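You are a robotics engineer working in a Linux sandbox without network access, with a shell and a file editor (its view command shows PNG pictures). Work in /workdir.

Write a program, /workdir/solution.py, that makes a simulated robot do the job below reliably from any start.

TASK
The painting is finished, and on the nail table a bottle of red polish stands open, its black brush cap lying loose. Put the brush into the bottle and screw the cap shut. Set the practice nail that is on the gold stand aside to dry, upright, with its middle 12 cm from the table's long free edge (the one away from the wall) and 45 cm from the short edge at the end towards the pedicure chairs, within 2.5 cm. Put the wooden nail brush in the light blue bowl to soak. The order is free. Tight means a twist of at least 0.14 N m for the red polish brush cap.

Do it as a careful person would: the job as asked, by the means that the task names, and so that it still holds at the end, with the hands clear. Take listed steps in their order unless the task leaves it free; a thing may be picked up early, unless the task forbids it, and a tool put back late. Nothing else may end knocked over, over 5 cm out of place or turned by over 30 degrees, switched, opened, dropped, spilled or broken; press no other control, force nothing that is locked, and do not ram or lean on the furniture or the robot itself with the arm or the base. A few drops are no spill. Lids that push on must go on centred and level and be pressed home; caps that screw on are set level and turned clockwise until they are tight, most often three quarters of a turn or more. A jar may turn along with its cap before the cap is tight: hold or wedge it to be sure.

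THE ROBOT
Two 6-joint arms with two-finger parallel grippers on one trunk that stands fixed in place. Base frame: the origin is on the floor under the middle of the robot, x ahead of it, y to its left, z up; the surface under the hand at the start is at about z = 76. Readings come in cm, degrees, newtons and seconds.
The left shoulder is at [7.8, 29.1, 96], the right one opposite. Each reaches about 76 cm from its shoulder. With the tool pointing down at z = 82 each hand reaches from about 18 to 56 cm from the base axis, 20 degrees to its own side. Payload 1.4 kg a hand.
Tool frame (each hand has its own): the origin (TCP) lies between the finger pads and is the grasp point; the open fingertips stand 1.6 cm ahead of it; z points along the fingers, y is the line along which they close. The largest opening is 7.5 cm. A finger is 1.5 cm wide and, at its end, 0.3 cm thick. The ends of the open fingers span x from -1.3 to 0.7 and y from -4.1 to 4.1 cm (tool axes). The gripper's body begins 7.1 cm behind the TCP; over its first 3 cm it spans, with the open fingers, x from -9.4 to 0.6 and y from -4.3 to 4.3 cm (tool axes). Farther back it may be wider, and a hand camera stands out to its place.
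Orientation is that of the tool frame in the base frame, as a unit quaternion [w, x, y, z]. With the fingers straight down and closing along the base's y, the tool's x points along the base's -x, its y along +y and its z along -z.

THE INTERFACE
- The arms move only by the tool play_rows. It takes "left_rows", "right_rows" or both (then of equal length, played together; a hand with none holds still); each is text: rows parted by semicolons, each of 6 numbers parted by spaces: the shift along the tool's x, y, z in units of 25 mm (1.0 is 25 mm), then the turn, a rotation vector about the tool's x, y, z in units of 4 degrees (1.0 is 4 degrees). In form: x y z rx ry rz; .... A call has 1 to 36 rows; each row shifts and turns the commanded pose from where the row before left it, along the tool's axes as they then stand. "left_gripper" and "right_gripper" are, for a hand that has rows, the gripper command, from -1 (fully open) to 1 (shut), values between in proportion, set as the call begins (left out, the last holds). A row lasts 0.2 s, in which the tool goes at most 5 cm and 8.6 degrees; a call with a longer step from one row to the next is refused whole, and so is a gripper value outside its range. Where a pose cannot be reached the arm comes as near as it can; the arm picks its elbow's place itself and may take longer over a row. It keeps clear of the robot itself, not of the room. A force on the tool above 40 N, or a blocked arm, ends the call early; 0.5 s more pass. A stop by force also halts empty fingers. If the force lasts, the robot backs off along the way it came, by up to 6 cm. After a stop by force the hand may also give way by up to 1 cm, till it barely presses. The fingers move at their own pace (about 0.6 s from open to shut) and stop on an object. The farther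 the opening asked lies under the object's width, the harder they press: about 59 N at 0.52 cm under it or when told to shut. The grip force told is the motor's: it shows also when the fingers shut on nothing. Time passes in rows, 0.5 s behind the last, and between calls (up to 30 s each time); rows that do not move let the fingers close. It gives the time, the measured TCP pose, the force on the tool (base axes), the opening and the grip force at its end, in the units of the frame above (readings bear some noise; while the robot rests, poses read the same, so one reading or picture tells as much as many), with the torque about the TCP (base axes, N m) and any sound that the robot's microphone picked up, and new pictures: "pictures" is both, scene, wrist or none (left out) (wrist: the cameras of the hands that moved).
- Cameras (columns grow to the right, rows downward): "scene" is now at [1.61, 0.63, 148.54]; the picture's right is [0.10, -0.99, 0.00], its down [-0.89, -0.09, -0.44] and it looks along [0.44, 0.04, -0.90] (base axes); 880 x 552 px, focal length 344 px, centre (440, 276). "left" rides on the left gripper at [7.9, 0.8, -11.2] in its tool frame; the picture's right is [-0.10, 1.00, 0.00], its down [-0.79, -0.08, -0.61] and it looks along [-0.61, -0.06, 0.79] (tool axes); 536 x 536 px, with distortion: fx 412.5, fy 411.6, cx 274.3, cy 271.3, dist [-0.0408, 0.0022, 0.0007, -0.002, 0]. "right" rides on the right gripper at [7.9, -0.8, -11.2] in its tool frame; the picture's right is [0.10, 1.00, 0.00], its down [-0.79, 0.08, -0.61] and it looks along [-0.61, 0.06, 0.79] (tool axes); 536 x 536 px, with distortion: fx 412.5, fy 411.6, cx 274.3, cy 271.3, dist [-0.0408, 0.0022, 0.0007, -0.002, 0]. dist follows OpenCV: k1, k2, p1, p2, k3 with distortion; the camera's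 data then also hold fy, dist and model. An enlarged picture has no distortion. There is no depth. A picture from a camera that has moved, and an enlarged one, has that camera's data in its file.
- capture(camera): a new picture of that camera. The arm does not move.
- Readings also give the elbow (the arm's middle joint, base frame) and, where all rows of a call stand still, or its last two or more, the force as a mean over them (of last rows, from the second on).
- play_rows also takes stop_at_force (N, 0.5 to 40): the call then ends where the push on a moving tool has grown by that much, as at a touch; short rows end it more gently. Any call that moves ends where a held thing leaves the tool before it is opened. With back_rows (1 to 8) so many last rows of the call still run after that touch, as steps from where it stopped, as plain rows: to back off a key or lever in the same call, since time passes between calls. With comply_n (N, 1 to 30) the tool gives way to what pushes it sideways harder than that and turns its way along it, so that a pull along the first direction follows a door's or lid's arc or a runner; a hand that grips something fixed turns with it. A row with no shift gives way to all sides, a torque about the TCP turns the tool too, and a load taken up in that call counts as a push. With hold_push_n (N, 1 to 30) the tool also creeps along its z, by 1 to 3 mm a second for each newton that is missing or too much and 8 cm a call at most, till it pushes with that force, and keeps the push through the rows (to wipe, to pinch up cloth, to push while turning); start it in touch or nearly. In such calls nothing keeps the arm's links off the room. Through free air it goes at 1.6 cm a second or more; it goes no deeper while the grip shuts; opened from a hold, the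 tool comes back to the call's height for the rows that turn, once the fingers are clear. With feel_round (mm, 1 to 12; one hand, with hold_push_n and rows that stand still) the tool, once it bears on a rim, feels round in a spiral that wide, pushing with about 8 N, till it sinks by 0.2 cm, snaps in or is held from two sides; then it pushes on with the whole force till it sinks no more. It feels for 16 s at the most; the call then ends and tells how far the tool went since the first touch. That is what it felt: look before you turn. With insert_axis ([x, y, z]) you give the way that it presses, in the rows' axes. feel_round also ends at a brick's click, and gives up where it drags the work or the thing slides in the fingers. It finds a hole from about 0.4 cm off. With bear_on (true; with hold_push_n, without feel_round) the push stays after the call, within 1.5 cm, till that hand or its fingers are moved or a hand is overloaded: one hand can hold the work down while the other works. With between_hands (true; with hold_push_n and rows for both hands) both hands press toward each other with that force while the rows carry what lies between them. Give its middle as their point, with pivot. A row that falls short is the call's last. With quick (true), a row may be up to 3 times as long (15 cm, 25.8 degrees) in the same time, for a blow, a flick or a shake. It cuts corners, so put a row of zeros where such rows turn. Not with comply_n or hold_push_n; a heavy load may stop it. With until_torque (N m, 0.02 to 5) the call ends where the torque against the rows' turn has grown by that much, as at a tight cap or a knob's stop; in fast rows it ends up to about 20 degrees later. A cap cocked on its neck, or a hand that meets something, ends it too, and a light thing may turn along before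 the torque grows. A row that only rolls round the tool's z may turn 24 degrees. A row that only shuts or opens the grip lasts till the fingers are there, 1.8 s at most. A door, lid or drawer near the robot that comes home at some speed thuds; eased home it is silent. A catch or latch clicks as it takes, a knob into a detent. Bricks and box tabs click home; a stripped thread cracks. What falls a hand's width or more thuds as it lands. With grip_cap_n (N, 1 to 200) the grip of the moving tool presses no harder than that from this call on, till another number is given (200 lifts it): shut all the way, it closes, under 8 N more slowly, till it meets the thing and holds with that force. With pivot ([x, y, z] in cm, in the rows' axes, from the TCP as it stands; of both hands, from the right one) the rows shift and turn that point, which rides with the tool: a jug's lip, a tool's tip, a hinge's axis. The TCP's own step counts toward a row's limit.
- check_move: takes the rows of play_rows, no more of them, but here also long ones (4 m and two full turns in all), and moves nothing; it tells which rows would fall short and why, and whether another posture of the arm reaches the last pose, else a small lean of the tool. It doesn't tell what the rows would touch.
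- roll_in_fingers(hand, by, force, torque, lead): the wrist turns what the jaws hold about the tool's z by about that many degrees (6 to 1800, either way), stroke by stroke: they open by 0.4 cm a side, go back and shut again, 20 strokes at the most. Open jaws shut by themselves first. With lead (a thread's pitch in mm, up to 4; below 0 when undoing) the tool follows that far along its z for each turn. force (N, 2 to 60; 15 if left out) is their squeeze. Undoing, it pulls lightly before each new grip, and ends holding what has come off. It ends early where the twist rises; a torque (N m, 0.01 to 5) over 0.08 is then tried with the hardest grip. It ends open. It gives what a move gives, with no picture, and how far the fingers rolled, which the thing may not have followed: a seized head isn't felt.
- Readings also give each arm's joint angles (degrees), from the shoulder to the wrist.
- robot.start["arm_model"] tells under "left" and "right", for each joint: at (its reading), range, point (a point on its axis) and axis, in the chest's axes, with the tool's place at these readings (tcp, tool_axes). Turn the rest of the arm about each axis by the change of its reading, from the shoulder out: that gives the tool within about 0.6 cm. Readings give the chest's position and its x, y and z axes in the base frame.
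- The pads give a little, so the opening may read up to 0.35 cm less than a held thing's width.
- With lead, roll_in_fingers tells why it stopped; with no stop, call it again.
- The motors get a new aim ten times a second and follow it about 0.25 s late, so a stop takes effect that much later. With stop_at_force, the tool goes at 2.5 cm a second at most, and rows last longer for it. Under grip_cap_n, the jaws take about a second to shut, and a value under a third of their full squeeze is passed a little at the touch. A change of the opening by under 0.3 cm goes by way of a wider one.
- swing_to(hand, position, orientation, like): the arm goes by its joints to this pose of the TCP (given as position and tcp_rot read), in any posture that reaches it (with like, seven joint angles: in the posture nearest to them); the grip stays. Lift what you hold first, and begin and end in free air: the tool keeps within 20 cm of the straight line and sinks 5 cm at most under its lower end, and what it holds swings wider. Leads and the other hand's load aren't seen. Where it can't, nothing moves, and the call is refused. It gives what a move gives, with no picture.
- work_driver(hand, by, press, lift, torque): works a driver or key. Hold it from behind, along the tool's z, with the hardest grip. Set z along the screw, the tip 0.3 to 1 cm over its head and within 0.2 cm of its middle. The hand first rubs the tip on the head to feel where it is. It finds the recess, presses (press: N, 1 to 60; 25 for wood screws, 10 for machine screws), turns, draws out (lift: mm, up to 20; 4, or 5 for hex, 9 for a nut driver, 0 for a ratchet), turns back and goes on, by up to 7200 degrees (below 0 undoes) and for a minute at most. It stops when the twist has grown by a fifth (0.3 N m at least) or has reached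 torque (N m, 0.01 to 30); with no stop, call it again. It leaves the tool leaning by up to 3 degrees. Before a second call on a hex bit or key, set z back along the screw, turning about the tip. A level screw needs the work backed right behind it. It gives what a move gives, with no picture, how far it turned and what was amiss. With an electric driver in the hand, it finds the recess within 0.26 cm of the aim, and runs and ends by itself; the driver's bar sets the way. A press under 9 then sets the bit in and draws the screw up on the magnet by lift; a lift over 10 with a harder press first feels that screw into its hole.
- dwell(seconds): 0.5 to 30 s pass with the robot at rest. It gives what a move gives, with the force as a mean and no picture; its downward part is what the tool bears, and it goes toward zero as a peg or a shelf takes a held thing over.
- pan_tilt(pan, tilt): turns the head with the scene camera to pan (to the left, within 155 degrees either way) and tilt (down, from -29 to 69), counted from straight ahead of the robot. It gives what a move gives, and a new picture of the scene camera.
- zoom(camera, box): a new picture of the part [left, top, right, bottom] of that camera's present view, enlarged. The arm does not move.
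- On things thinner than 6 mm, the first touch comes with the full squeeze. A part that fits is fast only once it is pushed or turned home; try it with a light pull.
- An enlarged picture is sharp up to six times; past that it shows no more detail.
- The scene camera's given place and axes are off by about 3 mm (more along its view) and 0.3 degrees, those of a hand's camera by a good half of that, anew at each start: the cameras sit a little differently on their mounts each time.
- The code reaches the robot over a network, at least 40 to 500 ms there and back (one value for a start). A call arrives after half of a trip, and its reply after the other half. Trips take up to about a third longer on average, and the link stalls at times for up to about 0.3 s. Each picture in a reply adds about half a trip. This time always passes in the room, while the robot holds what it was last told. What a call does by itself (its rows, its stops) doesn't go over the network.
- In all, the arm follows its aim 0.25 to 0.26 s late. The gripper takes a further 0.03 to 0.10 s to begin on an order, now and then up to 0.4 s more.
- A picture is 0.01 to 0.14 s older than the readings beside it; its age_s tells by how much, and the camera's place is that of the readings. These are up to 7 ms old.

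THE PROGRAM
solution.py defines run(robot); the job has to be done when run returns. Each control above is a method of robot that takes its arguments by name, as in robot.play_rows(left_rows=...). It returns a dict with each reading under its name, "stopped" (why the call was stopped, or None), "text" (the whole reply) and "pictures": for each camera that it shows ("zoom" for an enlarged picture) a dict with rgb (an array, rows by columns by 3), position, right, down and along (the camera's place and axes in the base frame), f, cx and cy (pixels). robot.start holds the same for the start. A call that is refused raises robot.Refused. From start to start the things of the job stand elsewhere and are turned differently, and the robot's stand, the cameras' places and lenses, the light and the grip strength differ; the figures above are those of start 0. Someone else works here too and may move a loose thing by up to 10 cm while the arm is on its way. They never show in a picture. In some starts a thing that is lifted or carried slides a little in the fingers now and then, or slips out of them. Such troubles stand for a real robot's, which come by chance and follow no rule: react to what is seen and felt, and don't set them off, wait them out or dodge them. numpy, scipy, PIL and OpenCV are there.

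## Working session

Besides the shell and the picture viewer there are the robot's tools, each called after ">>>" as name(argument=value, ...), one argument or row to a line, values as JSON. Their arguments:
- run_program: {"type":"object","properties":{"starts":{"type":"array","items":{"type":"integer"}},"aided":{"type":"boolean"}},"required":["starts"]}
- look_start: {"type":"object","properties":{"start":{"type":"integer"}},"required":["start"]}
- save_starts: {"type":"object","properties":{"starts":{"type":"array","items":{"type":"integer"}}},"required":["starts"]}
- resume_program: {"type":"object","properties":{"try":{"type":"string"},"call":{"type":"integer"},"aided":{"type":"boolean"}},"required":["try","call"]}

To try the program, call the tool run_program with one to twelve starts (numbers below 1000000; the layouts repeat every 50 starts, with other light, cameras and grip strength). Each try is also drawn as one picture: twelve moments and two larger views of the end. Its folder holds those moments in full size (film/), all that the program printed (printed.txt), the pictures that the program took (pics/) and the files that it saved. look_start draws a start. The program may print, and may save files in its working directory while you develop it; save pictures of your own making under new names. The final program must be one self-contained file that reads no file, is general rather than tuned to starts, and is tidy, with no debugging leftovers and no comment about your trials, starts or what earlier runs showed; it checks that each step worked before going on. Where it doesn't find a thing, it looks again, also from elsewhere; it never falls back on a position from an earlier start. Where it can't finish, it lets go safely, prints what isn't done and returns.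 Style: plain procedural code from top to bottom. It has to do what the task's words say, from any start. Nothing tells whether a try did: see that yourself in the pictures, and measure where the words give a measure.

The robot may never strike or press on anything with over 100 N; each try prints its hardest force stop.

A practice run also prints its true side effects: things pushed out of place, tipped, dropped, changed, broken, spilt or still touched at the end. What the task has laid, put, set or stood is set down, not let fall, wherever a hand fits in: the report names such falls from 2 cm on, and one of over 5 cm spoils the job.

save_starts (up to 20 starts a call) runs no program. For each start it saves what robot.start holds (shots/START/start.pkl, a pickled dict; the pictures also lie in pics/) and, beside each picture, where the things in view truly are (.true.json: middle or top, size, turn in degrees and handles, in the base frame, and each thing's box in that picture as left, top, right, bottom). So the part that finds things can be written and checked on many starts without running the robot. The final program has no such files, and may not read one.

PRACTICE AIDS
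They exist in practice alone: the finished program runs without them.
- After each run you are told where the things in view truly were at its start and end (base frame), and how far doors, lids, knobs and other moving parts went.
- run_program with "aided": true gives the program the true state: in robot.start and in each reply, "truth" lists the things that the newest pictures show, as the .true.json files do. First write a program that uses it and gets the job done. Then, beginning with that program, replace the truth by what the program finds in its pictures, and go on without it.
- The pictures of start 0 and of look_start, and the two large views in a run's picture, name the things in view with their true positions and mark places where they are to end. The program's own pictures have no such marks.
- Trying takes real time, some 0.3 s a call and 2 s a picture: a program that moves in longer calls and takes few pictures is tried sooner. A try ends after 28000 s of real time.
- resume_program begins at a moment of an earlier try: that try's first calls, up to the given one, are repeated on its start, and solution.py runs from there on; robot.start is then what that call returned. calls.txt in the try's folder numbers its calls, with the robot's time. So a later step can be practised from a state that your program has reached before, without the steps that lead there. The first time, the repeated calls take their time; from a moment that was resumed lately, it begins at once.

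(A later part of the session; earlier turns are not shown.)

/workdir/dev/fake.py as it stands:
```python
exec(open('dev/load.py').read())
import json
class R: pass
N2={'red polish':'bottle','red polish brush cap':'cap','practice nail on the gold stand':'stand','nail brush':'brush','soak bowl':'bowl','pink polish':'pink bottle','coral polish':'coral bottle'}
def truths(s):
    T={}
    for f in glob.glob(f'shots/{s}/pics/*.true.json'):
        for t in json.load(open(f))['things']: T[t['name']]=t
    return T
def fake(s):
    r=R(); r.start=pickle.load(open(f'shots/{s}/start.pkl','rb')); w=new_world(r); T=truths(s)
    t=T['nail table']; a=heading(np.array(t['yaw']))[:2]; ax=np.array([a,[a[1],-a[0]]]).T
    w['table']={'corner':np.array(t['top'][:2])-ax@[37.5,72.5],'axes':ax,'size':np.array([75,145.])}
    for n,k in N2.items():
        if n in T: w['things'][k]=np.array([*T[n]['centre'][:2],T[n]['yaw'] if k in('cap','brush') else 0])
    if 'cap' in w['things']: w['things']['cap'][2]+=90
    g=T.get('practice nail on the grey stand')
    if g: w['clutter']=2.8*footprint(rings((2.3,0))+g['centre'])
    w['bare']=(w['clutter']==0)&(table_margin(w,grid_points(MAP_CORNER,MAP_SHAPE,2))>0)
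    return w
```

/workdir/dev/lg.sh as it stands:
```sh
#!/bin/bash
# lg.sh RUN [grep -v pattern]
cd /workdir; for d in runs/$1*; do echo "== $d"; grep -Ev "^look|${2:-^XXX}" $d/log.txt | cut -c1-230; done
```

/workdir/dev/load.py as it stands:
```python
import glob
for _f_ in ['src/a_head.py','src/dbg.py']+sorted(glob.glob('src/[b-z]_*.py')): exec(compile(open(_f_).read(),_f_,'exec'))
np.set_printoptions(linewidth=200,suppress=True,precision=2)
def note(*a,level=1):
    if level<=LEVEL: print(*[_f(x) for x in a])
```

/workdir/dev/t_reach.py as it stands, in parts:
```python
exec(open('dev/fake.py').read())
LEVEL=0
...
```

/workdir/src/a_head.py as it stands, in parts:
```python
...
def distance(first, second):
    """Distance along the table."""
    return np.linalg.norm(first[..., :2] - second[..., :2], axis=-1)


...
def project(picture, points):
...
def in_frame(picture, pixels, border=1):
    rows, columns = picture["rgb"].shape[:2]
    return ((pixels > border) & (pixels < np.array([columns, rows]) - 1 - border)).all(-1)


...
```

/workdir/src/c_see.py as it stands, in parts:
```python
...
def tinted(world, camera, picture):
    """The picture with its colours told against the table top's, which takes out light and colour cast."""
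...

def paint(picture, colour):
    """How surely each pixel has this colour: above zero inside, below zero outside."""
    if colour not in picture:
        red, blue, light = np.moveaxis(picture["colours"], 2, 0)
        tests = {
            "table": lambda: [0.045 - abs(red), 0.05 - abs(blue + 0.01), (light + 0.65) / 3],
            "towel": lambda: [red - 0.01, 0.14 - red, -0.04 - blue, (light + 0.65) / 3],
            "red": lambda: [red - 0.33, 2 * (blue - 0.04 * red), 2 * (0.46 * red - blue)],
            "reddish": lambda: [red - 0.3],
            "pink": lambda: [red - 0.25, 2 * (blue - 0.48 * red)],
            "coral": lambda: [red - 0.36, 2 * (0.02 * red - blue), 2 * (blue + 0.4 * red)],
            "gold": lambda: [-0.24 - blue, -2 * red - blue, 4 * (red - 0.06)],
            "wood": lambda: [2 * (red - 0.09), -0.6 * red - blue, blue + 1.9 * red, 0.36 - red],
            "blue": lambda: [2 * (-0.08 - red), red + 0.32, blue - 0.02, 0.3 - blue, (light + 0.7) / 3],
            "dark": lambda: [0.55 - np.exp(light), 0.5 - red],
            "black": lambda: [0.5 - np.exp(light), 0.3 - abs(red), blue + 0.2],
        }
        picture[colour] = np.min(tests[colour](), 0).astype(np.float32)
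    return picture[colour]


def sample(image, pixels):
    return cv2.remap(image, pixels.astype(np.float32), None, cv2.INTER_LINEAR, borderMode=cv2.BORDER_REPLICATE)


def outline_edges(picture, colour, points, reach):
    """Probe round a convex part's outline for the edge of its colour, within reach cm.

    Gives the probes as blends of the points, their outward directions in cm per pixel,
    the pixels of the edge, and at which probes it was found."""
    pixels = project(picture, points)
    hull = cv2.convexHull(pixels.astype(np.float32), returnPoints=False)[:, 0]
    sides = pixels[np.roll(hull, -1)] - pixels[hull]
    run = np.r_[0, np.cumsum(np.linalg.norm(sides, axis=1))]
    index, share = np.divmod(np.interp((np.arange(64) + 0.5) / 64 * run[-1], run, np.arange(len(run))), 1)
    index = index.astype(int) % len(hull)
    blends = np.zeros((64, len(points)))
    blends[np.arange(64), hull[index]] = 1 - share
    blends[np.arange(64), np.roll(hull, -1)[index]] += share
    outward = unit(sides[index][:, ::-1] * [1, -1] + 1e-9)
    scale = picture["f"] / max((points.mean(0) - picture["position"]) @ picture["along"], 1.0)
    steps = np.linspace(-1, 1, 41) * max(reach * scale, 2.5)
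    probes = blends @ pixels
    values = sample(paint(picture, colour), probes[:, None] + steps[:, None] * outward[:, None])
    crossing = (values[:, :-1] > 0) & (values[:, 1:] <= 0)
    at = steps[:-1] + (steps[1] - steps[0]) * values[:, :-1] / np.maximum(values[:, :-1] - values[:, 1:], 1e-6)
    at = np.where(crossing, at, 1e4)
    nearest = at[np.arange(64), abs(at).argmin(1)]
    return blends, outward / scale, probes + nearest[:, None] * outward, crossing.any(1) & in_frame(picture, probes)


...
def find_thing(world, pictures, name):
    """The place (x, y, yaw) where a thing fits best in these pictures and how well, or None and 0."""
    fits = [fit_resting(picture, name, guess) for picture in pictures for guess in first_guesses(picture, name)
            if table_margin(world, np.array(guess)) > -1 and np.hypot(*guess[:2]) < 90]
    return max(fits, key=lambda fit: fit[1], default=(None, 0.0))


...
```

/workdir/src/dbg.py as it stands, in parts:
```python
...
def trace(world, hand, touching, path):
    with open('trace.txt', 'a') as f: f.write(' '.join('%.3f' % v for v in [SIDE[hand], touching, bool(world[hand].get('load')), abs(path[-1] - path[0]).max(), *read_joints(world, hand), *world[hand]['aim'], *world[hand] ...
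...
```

```bash
cd /workdir; dev/lg.sh 032 "again" | cut -c1-180 | head -110
```

```text
== runs/032_start2
survey | bottle [49.1 2.3] 1.11 | cap [40.1 -9.5] 1.08 | stand [61.3 0.1] 0.69 | brush [57.7 15.] 1.33 | bowl [40.5 -26.4] 1.43 | pink bottle [54.5 0.5] 1.37 | coral bottle [60.5 -
plan cap inf 7.30 [1.9 1.58] [1.63 1.63]
 relay right [0. 0. 0.] [40. -5. 77.19] 3.65
 grip cap 2.04 [0. -0.02 0.34]
  travel right 2.00 2.00
   bare stand 0.42
 down [0.01 -0.08 0.48]
survey | cap [39.9 -4.9] 1.18 missing []
 direct cap right [180. -33. 0.] 3.70
 grip cap 2.04 [-0. -0. 0.4]
 in hand [-0.19 0.04 0.1 0.06 -4.07 -0.13] [0.31 0.91] tilt 91.77 [(39.9, -5.2, 78.7, -134.0, 95)]
  travel right 2.00 3.90
 in hand [0.02 0.01 0.2 0.13 2.22 -0.22] [0.61 0.91] tilt 2.49 [(44.4, 3.6, 83.3, 59.0, 3)]
 sight [0.06 0.01 -0.01] [0.77]
  dab 0 [0. 0.] [-0.07 0.07 4.] [-0.01 -0.03 3.3] true depth 0.19 side 0.07 z 83.9 tilts 1 0
 sight [-0.04 0.03 -0.1] [0.81]
  dab 0 [0. 0.] [0.05 0.16 1.17] [0.26 0.05 0.59] true depth 0.24 side 0.20 z 81.2 tilts 1 1
  dab 7 [-0.12 0.] [-0.13 -0.06 0.7] [-0.17 -0.06 0.02] true depth 0.00 side 0.00 z 80.6 tilts 1 1
survey | capped bottle [49.2 2.3] 1.43 missing ['bottle', 'cap']
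screwing 10.77 [41. 11. 76.] left 70.00 [100. 90. 80. 70. 60. 50. 40.]
 direct capped bottle left [0. 28. 0.] 4.01
 grip capped bottle 3.22 [0.1 0.11 -0.26]
  travel left 2.00 2.00
 down [0.07 0.12 0.11]
survey | capped bottle [41. 11.3] 1.43 missing []
screwing 5.17 [41. 11.3 76.] left 70.00 [100. 90. 80. 70. 60. 50. 40.]
 grip capped bottle 3.33 [-0.12 -0.12 -0.34]
 sight [0.17 0.09 0.04] [0.64]
 stroke 60 [0.07 0.04 0.06 0.03 0.04 0.06] (-148.0, (41.1, 11.0, 78.5, 164.0, 0), 80.5)
 stroke 120 [0.08 0.06 0.06 0.09 0.08 0.05] (153.0, (41.2, 11.1, 78.5, 164.0, 0), 80.4)
 stroke 180 [0.07 0.05 0.09 0.06 0.06 0.04] (94.0, (41.3, 11.1, 78.5, 164.0, 0), 80.4)
 stroke 240 [0.03 0.05 0.06 0.07 0.08 0.04] (34.0, (41.2, 11.0, 78.5, 165.0, 0), 80.4)
 stroke 300 [0.05 0.04 0.05 0.01 0.08 0.04] (-25.0, (41.3, 11.1, 78.5, 165.0, 0), 80.3)
 stroke 360 [0.08 0.05 0.07 0.08 0.15 0.28] (-82.0, (41.3, 11.1, 78.5, 164.0, 1), 80.3)
 stroke 370 [0.05 0.07 0.08 0.15 0.28 0.48] (-90.0, (41.2, 11.0, 78.5, 164.0, 1), 80.3)
survey missing []
 direct capped bottle left [0. 28. 0.] 4.06
 grip capped bottle 3.34 [-0.08 0.05 -0.4]
  travel left 2.00 2.00
 down [-0.31 -0.07 0.04]
survey | capped bottle [48.9 2.3] 1.43 missing []
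plan brush 11.80 10.88 [2.3 inf] [9.41 3.97]
 relay left [0. 38. 0.] [45. -10. 76.] 5.64
 grip brush 3.54 [-0.2 -0.01 -0.48]
  travel left 2.00 2.00
 down [-0.15 0.03 0.03]
survey | brush [45.2 -9.7] 1.67 missing []
 direct brush right [0. 15. 0.] 5.64
 grip brush 3.53 [0.06 -0.12 -0.32]
  travel right 7.50 7.50
 down [-0.03 0.01 0.03]
survey | brush [41.5 -27.2] 1.67 missing []
plan stand inf inf [inf inf] [1.58 1.58]
SETBACK 482.00 neither hand can get at the stand
survey missing []
plan stand inf inf [inf inf] [1.58 1.58]
SETBACK 482.00 neither hand can get at the stand
survey missing []
plan stand inf inf [inf inf] [1.58 1.58]
SETBACK 482.00 neither hand can get at the stand
survey missing []
plan stand inf inf [inf inf] [1.58 1.58]
SETBACK 482.00 neither hand can get at the stand
survey missing []
plan stand inf inf [inf inf] [1.58 1.58]
SETBACK 482.00 neither hand can get at the stand
survey missing []
plan stand inf inf [inf inf] [1.58 1.58]
SETBACK 482.00 neither hand can get at the stand
survey missing []
plan stand inf inf [inf inf] [1.58 1.58]
SETBACK 482.00 neither hand can get at the stand
survey missing []
plan stand inf inf [inf inf] [1.58 1.58]
SETBACK 482.00 neither hand can get at the stand
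survey missing []
plan stand inf inf [inf inf] [1.58 1.58]
SETBACK 482.00 neither hand can get at the stand
survey missing []
plan stand inf inf [inf inf] [1.58 1.58]
SETBACK 482.00 neither hand can get at the stand
survey missing []
plan stand 14.21 18.39 [12.63 inf] [1.58 1.58]
 direct stand left [0. 51. 0.] 14.21
STOP left stopped in row 1 (left hand): the force on the tool passed its limit at 40 N (the readings are from after the stop); the commanded pose is now the measured one [] [18.4 7
SETBACK 520.40 the left arm stopped short (stopped in row 1 (left hand): the force on the tool passed its limit at 40 N (the readings are from after the stop); the commanded pose i
STOP left stopped in row 5 (left hand): the force on the tool passed its limit at 40 N (the readings are from after the stop); the commanded pose is now the measured one [] [18.4 7
SETBACK 521.90 the left arm stopped short (stopped in row 5 (left hand): the force on the tool passed its limit at 40 N (the readings are from after the stop); the commanded pose i
STOP left stopped in row 6 (left hand): the force on the tool passed its limit at 40 N (the readings are from after the stop); the commanded pose is now the measured one [] [18.3 6
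SETBACK 523.70 the left arm stopped short (stopped in row 6 (left hand): the force on the tool passed its limit at 40 N (the readings are from after the stop); the commanded pose i
STOP left stopped in row 3 (left hand): the force on the tool passed its limit at 40 N (the readings are from after the stop); the commanded pose is now the measured one [] [18.3 6
SETBACK 525.00 the left arm stopped short (stopped in row 3 (left hand): the force on the tool passed its limit at 40 N (the readings are from after the stop); the commanded pose i
STOP left stopped in row 2 (left hand): the force on the tool passed its limit at 40 N (the readings are from after the stop); the commanded pose is now the measured one [] [18.2 6
SETBACK 526.10 the left arm stopped short (stopped in row 2 (left hand): the force on the tool passed its limit at 40 N (the readings are from after the stop); the commanded pose i
STOP left stopped in row 3 (left hand): the force on the tool passed its limit at 40 N (the readings are from after the stop); the commanded pose is now the measured one [] [18.2 6
SETBACK 527.20 the left arm stopped short (stopped in row 3 (left hand): the force on the tool passed its limit at 40 N (the readings are from after the stop); the commanded pose i
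STOP left stopped in row 2 (left hand): the force on the tool passed its limit at 40 N (the readings are from after the stop); the commanded pose is now the measured one [] [18.1 7
SETBACK 528.30 the left arm stopped short (stopped in row 2 (left hand): the force on the tool passed its limit at 40 N (the readings are from after the stop); the commanded pose i
STOP left stopped in row 3 (left hand): the force on the tool passed its limit at 40 N (the readings are from after the stop); the commanded pose is now the measured one [] [18. 70
SETBACK 529.40 the left arm stopped short (stopped in row 3 (left hand): the force on the tool passed its limit at 40 N (the readings are from after the stop); the commanded pose i
STOP left stopped in row 3 (left hand): the force on the tool passed its limit at 40 N (the readings are from after the stop); the commanded pose is now the measured one [] [18. 70
SETBACK 530.70 the left arm stopped short (stopped in row 3 (left hand): the force on the tool passed its limit at 40 N (the readings are from after the stop); the commanded pose i
STOP left stopped in row 4 (left hand): the force on the tool passed its limit at 40 N (the readings are from after the stop); the commanded pose is now the measured one [] [18. 67
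SETBACK 532.10 the left arm stopped short (stopped in row 4 (left hand): the force on the tool passed its limit at 40 N (the readings are from after the stop); the commanded pose i
STOP left stopped in row 4 (left hand): the force on the tool passed its limit at 40 N (the readings are from after the stop); the commanded pose is now the measured one [] [17.8 6
SETBACK 533.50 the left arm stopped short (stopped in row 4 (left hand): the force on the tool passed its limit at 40 N (the readings are from after the stop); the commanded pose i
STOP left stopped in row 3 (left hand): the force on the tool passed its limit at 40 N (the readings are from after the stop); the commanded pose is now the measured one [] [17.7 6
SETBACK 534.80 the left arm stopped short (stopped in row 3 (left hand): the force on the tool passed its limit at 40 N (the readings are from after the stop); the commanded pose i
STOP left stopped in row 3 (left hand): the force on the tool passed its limit at 40 N (the readings are from after the stop); the commanded pose is now the measured one [] [17.7 6
```

```bash
cd /workdir; cat > dev/lg.sh <<'E'
#!/bin/bash
# lg.sh RUN [grep -v pattern] [width]
cd /workdir; for d in runs/$1*; do echo "== $d"; grep -Ev "^look|${2:-^XXX}" $d/log.txt | sed 's/; the commanded pose is now the measured one//; s/(the readings are from after the stop)//' | cut -c1-${3:-170} | awk '!s[$0]++' | head -${4:-60}; done
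E
dev/lg.sh 032_start28 "again|SETBACK|survey" 330 24 | tail -14; grep -A8 "direct stand" runs/032_start2/more.txt | cut -c1-100 | head -4;  grep -m2 -B7 "STOP" runs/032_start2/more.txt | sed 's/stopped in.*measured one//' | cut -c1-200 | head -9
```

```text
 sight [-0.03 -0.02 -0.01] [0.62]
  dab 0 [0. 0.] [0.11 0.07 0.98] [0.22 0.43 0.58] true depth 0.37 side -0.33 z 81.2 tilts 3 2
  dab 1 [-0.03 -0.05] [0.06 -0.12 0.9] [0.03 -0.02 0.04] true depth 0.20 side -0.02 z 80.6 tilts 3 3
screwing 5.88 [34.09 -6.7 76.] right 280.00 [310. 300. 290. 280. 270. 260. 250.]
 grip capped bottle 3.21 [0.1 0.01 -0.23]
 sight [-0.1 -0.2 0.11] [0.78]
 stroke 60 [0.04 0.09 0.03 0.06 0.08 0.04] (31.0, (33.8, -6.4, 78.5, 84.0, 0), 80.5)
 stroke 120 [0.06 0.06 0.01 0.03 0.06 0.04] (-27.0, (33.8, -6.4, 78.5, 83.0, 0), 80.5)
 stroke 180 [0.08 0.08 0.07 0.06 0.05 0.05] (-87.0, (33.9, -6.5, 78.5, 83.0, 0), 80.4)
 stroke 240 [0.05 0.01 0.07 0.04 0.1 0.03] (-146.0, (33.9, -6.5, 78.5, 83.0, 0), 80.4)
 stroke 300 [0.09 0.07 0.06 0.04 0.04 0.02] (156.0, (34.0, -6.5, 78.5, 82.0, 0), 80.3)
 stroke 360 [0.07 0.06 0.08 0.07 0.12 0.27] (97.0, (34.1, -6.5, 78.5, 82.0, 0), 80.3)
 stroke 380 [0.08 0.07 0.12 0.27 0.25 0.7] (89.0, (34.5, -6.5, 78.5, 76.0, 1), 80.3)
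STOP left None ["left hand out of reach, approached as far as the arm can: row 1 (row 1: the arm can't take that pose from this posture; short by 0.0 cm and 3.0 degrees)"] [45.9 28. 135.4 -47.2 71.8 -5.6]
 direct stand left [0. 51. 0.] 14.21
  travel left 12.00 24.69
   drive left [1. 1. -1. -1. -1. -1.] [-0.52 2.67 -4.75 2.14 -0.82 -0.75] [0.16 0.42 -0.42 0.01 0.17
   bare capped bottle 0.18
  move left [61.68 1.16 82.05] [-1.63 0.65 -0.66]
   drive left [0.36 1. -1. -1. 1. -1.] [0.04 2.28 -5.15 2.47 0.49 0.17] [-0.25 1.68 -1.68 1.27 -0.26 -0.11] [0.07 1.01 0.9 0.27 0.39 0.24]
  move left [61.68 1.16 78.75] [-1.17 0.31 -0.19]
   drive left [0.69 1. -1. 1. 1. 0.68] [0.03 1.3 -4.55 2.05 0.19 0.17] [-0.23 2.1 -2.1 1.69 0.03 -0.01] [0.08 1.1 0.9 0.06 0.54 0.19]
  move left [61.68 1.16 78.75] [-1.29 0.48 -0.97]
   drive left [1. -1. -1. -0.66 1. 1.] [0.03 2.4 -4.95 2.15 -0.01 -0.14] [-0.21 2.52 -2.52 2.11 0.15 0.09] [0.09 1.1 0.9 0.27 0.56 0.23]
  move left [61.68 1.16 78.75] [-1.14 0.36 -0.15]
STOP left  [] [18.4 79.7 30. 42.6 40.6 -56.8]
SETBACK 520.40 the left arm stopped short ()
```

```bash
cd /workdir; grep -m1 -B12 -A4 "STOP" runs/032_start28/more.txt | cut -c1-200; python3 - <<'E'
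import numpy as np
np.set_printoptions(linewidth=200,suppress=True,precision=1)
T=np.loadtxt('/workdir/runs/032_start28/trace.txt'); L=T[T[:,0]>0]
print(L[-14:,4:16])
E
```

```text
   drive left [-1. 1. -1. 1. -1. -1.] [-0.11 -0.11 0.19 -0.03 -0.38 -0.2] [0.18 -0.47 -0.12 0.23 0.25 0.17] [0.23 0.63 0.38 0.34 0.36 0.39]
  tw 0.27 [0.08 -0.04 -0.24] [-0.1 -0.3] [-3.3 -0.8 -0.8] 0.35 w 1.75 (34.1, -6.5, 78.5, 82.0, 0) 80.30 rel 97.00
 stroke 360 [0.07 0.06 0.08 0.07 0.12 0.27] (97.0, (34.1, -6.5, 78.5, 82.0, 0), 80.3)
   drive left [1. -1. 1. -1. 1. 1.] [-0.02 -0.01 0.11 -0.1 -0.17 -0.21] [0.18 -0.47 -0.12 0.23 0.25 0.17] [0.23 0.63 0.38 0.34 0.36 0.39]
   drive left [1. -0.58 0.54 0.34 1. 1.] [0.01 0.19 -0.03 0.03 -0. 0.13] [0.16 -0.47 -0.05 0.17 0.15 0.04] [0.23 0.63 0.41 0.37 0.31 0.33]
  move left [33.85 -6.25 83.01] [-0.06 -0.02 0.09]
  grip 0.00 [-0.11 -0.06 0.09] [0. 0.1] [0.9 -0.8 -0.2] -0.05 w 1.79 (34.1, -6.5, 78.5, 82.0, 0) 80.30 rel 97.00
   drive left [-1. 1. -1. 1. -1. -1.] [-0.1 0.26 -0.22 0.42 -0.89 -0.86] [0.17 -0.36 -0.07 0.19 0.15 0.12] [0.23 0.6 0.41 0.37 0.31 0.37]
  tw 0.25 [0.13 0.05 -0.01] [0. 0.5] [-3.7 2.5 2.] 0.32 w 1.79 (34.1, -6.5, 78.5, 81.0, 0) 80.20 rel 90.00
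   drive left [-1. 1. -1. 1. -1. -1.] [0.01 0.02 0.49 -0.17 -1.97 -2.] [0.17 -0.36 -0.07 0.19 0.15 0.12] [0.23 0.6 0.41 0.37 0.31 0.37]
  tw 0.70 [0.55 0.04 -0.02] [0.8 0.4] [-4.6 1.7 2.9] 0.80 w 1.80 (34.5, -6.5, 78.5, 76.0, 1) 80.30 rel 89.00
 stroke 380 [0.08 0.07 0.12 0.27 0.25 0.7] (89.0, (34.5, -6.5, 78.5, 76.0, 1), 80.3)
STOP left None ["left hand out of reach, approached as far as the arm can: row 1 (row 1: the arm can't take that pose from this posture; short by 0.0 cm and 3.0 degrees)"] [45.9 28. 135.4 -47.2 71.8 -
SETBACK 288.50 the left arm stopped short (out of reach)
  travel right 8 8.00
   drive right [-1. -0.02 -1. 1. -0.03 -1.] [0.79 -1.89 -0.97 1.2 -5.15 0.34] [-0.2 0.15 0.17 -0.2 -0.04 -0.39] [0.16 0.45 0.36 0.33 0.35 0.3]
    part capped bottle black [69.65 -13.97 2.71] 0.20 0.28
[[ 37.7  33.  119.6 -18.6  38.2 -35.6  37.6  33.1 119.  -17.6  37.7 -36.1]
 [ 36.4  36.7 109.    2.1  31.2 -52.1  36.2  36.9 108.2   3.3  30.7 -52.5]
 [ 52.   27.1 138.4 -50.3  88.3   1.   52.4  26.  138.7 -50.7  89.1   1.5]
 [ 54.2  27.  138.4 -50.7  95.3   3.9  54.6  25.9 138.1 -50.4  95.9   4.5]
 [ 50.   27.4 138.1 -50.8  82.6  -1.7  49.9  27.7 137.5 -49.9  82.1  -2.1]
 [ 46.   28.  135.8 -47.3  69.8  -8.2  45.9  28.2 135.5 -46.9  69.5  -8.3]
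 [ 42.4  29.2 132.2 -41.7  57.7 -15.4  42.4  29.2 131.9 -41.   57.6 -15.5]
 [ 39.7  30.7 126.9 -32.4  47.4 -24.   39.6  30.8 126.4 -31.6  46.9 -24.3]
 [ 37.7  33.  119.5 -18.5  38.2 -35.6  37.6  33.  118.8 -17.3  37.7 -36.1]
 [ 36.4  36.8 108.3   3.   31.2 -52.1  36.2  36.9 108.    3.5  30.7 -52.5]
 [ 51.9  27.  138.1 -50.3  88.6   1.2  52.3  25.9 138.5 -50.5  89.    1.5]
 [ 54.   26.8 138.2 -50.3  94.9   3.8  54.4  26.2 138.3 -50.   95.4   4.3]
 [ 49.9  27.3 138.1 -50.8  82.9  -1.1  49.7  27.8 137.4 -49.8  81.8  -2.2]
 [ 45.8  28.1 135.4 -47.2  71.4  -6.2  45.8  28.4 135.4 -46.8  69.3  -8.4]]
```

```bash
cd /workdir; grep -hE "again" runs/03[02]*/log.txt | grep -v "capped" | cut -c1-70 | column -c 200 | head -20; grep -A14 "direct stand" runs/032_start2/more.txt | grep -E "^look|part" | cut -c1-150; cat > dev/t_find.py <<'E'
exec(open('dev/load.py').read())
import sys,json
def pic(f):
    j=json.load(open(f[:-4]+'.json')); p={k:(np.array(v,float) if isinstance(v,list) else v) for k,v in j.items()}; p['rgb']=cv2.imread(f)[...,::-1].copy(); return p
E
ls runs/030_start0/pics | head -24 | tr '\n' ' '; grep -E "part cap" runs/030_start0/more.txt | head -12; grep survey runs/030_start0/log.txt | head -3 | cut -c1-200
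```

```text
look left 4 4 15.86 [-1.04 0.32 -0.38 0.25 0.1 -0.05] [-0.88 0.84 -1.86 4.48 4.41 1.97]
000_left.json 000_left.png 000_right.json 000_right.png 000_scene.json 000_scene.png 004_scene.json 004_scene.png 005_scene.json 005_scene.png 006_scene.json 006_scene.png 007_scene.json 007_scene.png 008_scene.json 008_scene.png 009_zoom.json 009_zoom.png 010_zoom.json 010_zoom.png 011_zoom.json 011_zoom.png 012_zoom.json 012_zoom.png     part capped bottle black [71.95 30.75 -2.55] 0.27 0.94
    part capped bottle red [71.95 30.75 -2.55] 0.00 0.00
    part capped bottle black [66.14 -2.25 -25.46] 0.02 0.85
    part capped bottle red [66.14 -2.25 -25.46] 0.00 0.03
    part capped bottle black [41.13 -4.67 -2.01] 0.17 0.46
    part capped bottle red [41.13 -4.67 -2.01] 0.00 0.00
    part capped bottle black [66.16 -2.22 4.61] 0.98 0.85
    part capped bottle red [66.16 -2.22 4.61] 0.00 0.03
    part capped bottle black [41.13 -4.6 -0.86] 0.19 0.47
    part capped bottle red [41.13 -4.6 -0.86] 0.00 0.00
    part capped bottle black [66.13 -2.22 -22.95] 0.98 0.86
    part capped bottle red [66.13 -2.22 -22.95] 0.00 0.02
survey | bottle [37.5 2.8] 1.22 | stand [60.7 -12.7] 1.28 | brush [57.9 17.9] 1.28 | bowl [45.2 -13.4] 1.43 | pink bottle [59.9 4.8] 1.37 | coral bottle [65.9 -2.3] 1.52 missing []
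survey | cap [44.7 -3.6] 0.51 missing []
survey | cap [39.5 -34.9] 1.08 missing []bash: column: command not found
```

```bash
cd /workdir; grep -hE "again" runs/03[02]*/log.txt | grep -v "capped" | cut -c9-60 | paste - - - | head -14; grep -E "part cap " runs/030_start0/more.txt | head -14 | paste - -; python3 - <<'E'
exec(open('dev/t_find.py').read())
ims=[]
for f in sorted(glob.glob('runs/030_start0/pics/0[0-1]*zoom.png')):
    p=pic(f); c=project(p,np.array([44.6,-2.1,77]))
    if in_frame(p,c,40):
        r=int(8*p['f']/85); ims.append(cv2.resize(cv2.getRectSubPix(p['rgb'][...,::-1].copy(),(2*r,2*r),tuple(c)),(400,400)))
cv2.imwrite('pics/a.png',np.hstack(ims[:2]))
E
```

```text
cap [0.06 1.44 2.63] 0.50 5	cap [0.16 -0.11 0.97] 0.64 0	brush [-0.05 0.01 0.91] 1.56 6
stand [-0.05 0.03 3.05] 1.04 3	cap [0.06 -0.11 0.49] 0.86 7	cap [0.02 -0. 0.17] 0.72 8
cap [0.07 0.03 1.18] 0.81 3	cap [0.06 0.01 0.94] 0.81 3	cap [0.07 0.03 1.03] 0.77 3
cap [0.06 0.02 0.96] 0.81 3	brush [-0.02 -0.07 -0.27] 1.38 0	brush [-0.06 -0.13 1.06] 1.46 6
stand [-0.03 0.04 9.77] 1.15 2	cap [0.09 -0. 0.71] 0.83 3	cap [-0.06 0.02 -0.17] 0.75 2
brush [-0.1 0.01 1.68] 1.59 4	brush [0.02 -0.03 0.62] 1.67 8	cap [0.09 -0.08 0.68] 0.90 8
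cap [0.04 0.01 0.42] 0.79 6	brush [-0.11 0.01 -3.14] 1.41 4	brush [0.09 0.05 -0.78] 1.38 6
brush [0.04 0. -0.12] 1.64 9	stand [-0.04 0.03 -2.51] 1.41 4	cap [0.05 -0.05 0.37] 0.83 3
cap [0.04 -0.03 -0.55] 0.77 0	brush [-0.14 0.02 1.29] 1.51 3	brush [-0. 0.01 -0.01] 1.67 2
stand [0.44 0.36 -8.87] 0.99 0	cap [0.06 -0.06 0.72] 0.68 2	
    part cap black [44.64 -3.51 95.57] 0.41 0.84	    part cap red [44.64 -3.51 95.57] 0.25 0.16
    part cap black [44.62 -3.94 88.71] 0.27 0.76	    part cap red [44.62 -3.94 88.71] 0.61 0.42
    part cap black [44.7 -3.46 96.99] 0.44 0.88	    part cap red [44.7 -3.46 96.99] 0.27 0.18
    part cap black [44.75 -3.93 93.9] 0.27 0.80	    part cap red [44.75 -3.93 93.9] 0.42 0.35
    part cap black [44.76 -3.6 91.53] 0.33 0.76	    part cap red [44.76 -3.6 91.53] 0.47 0.48
    part cap black [44.72 -3.47 96.96] 0.42 0.86	    part cap red [44.72 -3.47 96.96] 0.28 0.20
    part cap black [44.73 -3.93 92.86] 0.22 0.77	    part cap red [44.73 -3.93 92.86] 0.50 0.41
```

View /workdir/pics/a.png

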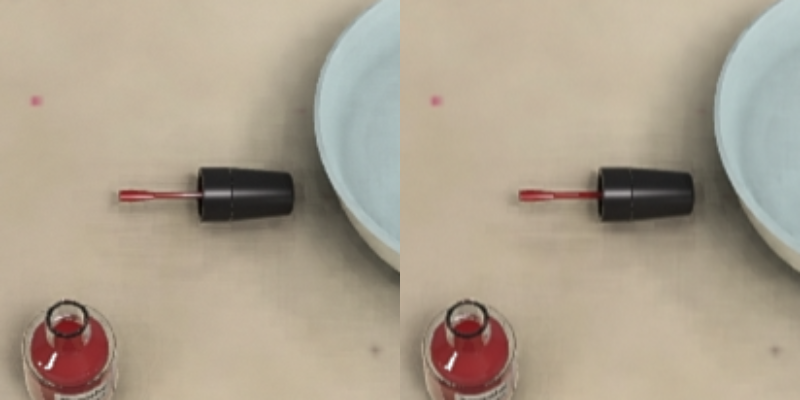

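```bash
cd /workdir; cat > dev/t_see2.py <<'E'
exec(open('dev/t_find.py').read()); exec(open('dev/fake.py').read())
LEVEL=0
import os
src=open('src/c_see.py').read(); i=src.index('def paint'); src=src[i:src.index('def sample')]
dirs={}
for d in sorted(glob.glob('runs/0*')):
    if len(glob.glob(d+'/pics/0[01]*zoom.png'))>5: dirs[int(d.split('start')[1])]=d
res=[]
for s,d in sorted(dirs.items()):
    w=fake(s); fs=sorted(glob.glob(d+'/pics/*zoom.png')); P=[pic(f) for f in fs[:14]]; P=[p for p in P if p['f']<1500 and p['position'][2]>140]
    if 'cap' not in w['things'] or not P: continue
    tinted(w,'scene',pic(sorted(glob.glob(d+'/pics/*scene.png'))[1])); P=[tinted(w,'scene',p) for p in P]
    o=[]
    for th in ('0.5','0.42','0.36'):
        exec(src.replace('"black": lambda: [0.5','"black": lambda: ['+th)); [p.pop('black',0) for p in P]
        pl,f=find_thing(w,P,'cap'); o+=[f,9 if pl is None else distance(pl,w['things']['cap'])]
    res.append([s]+o)
res=np.array(res); print(len(res),np.median(res,0)); print(res[(res[:,1::2].min(1)<0.8)|(res[:,2::2].max(1)>0.9)])
E
python3 dev/t_see2.py
```

```text
12 [11.5   1.06  0.78  1.08  0.54  1.01  0.54]
[[ 0.    0.31  1.84  1.16  0.12  1.08  0.14]
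 [ 1.    1.18 11.4   1.18 11.39  1.16 11.38]
 [ 2.    1.18  5.2   1.08  5.22  0.7   0.72]
 [ 3.    1.03 15.83  1.03  0.44  0.96  0.47]
 [ 9.    0.7   0.64  0.86  0.58  0.85  0.58]
 [10.    1.12  0.95  1.08  0.93  1.03  0.91]
 [13.    0.83  0.23  0.76  0.28  0.78  0.29]
 [28.    0.98  0.09  1.05  0.11  0.72  0.13]]
```

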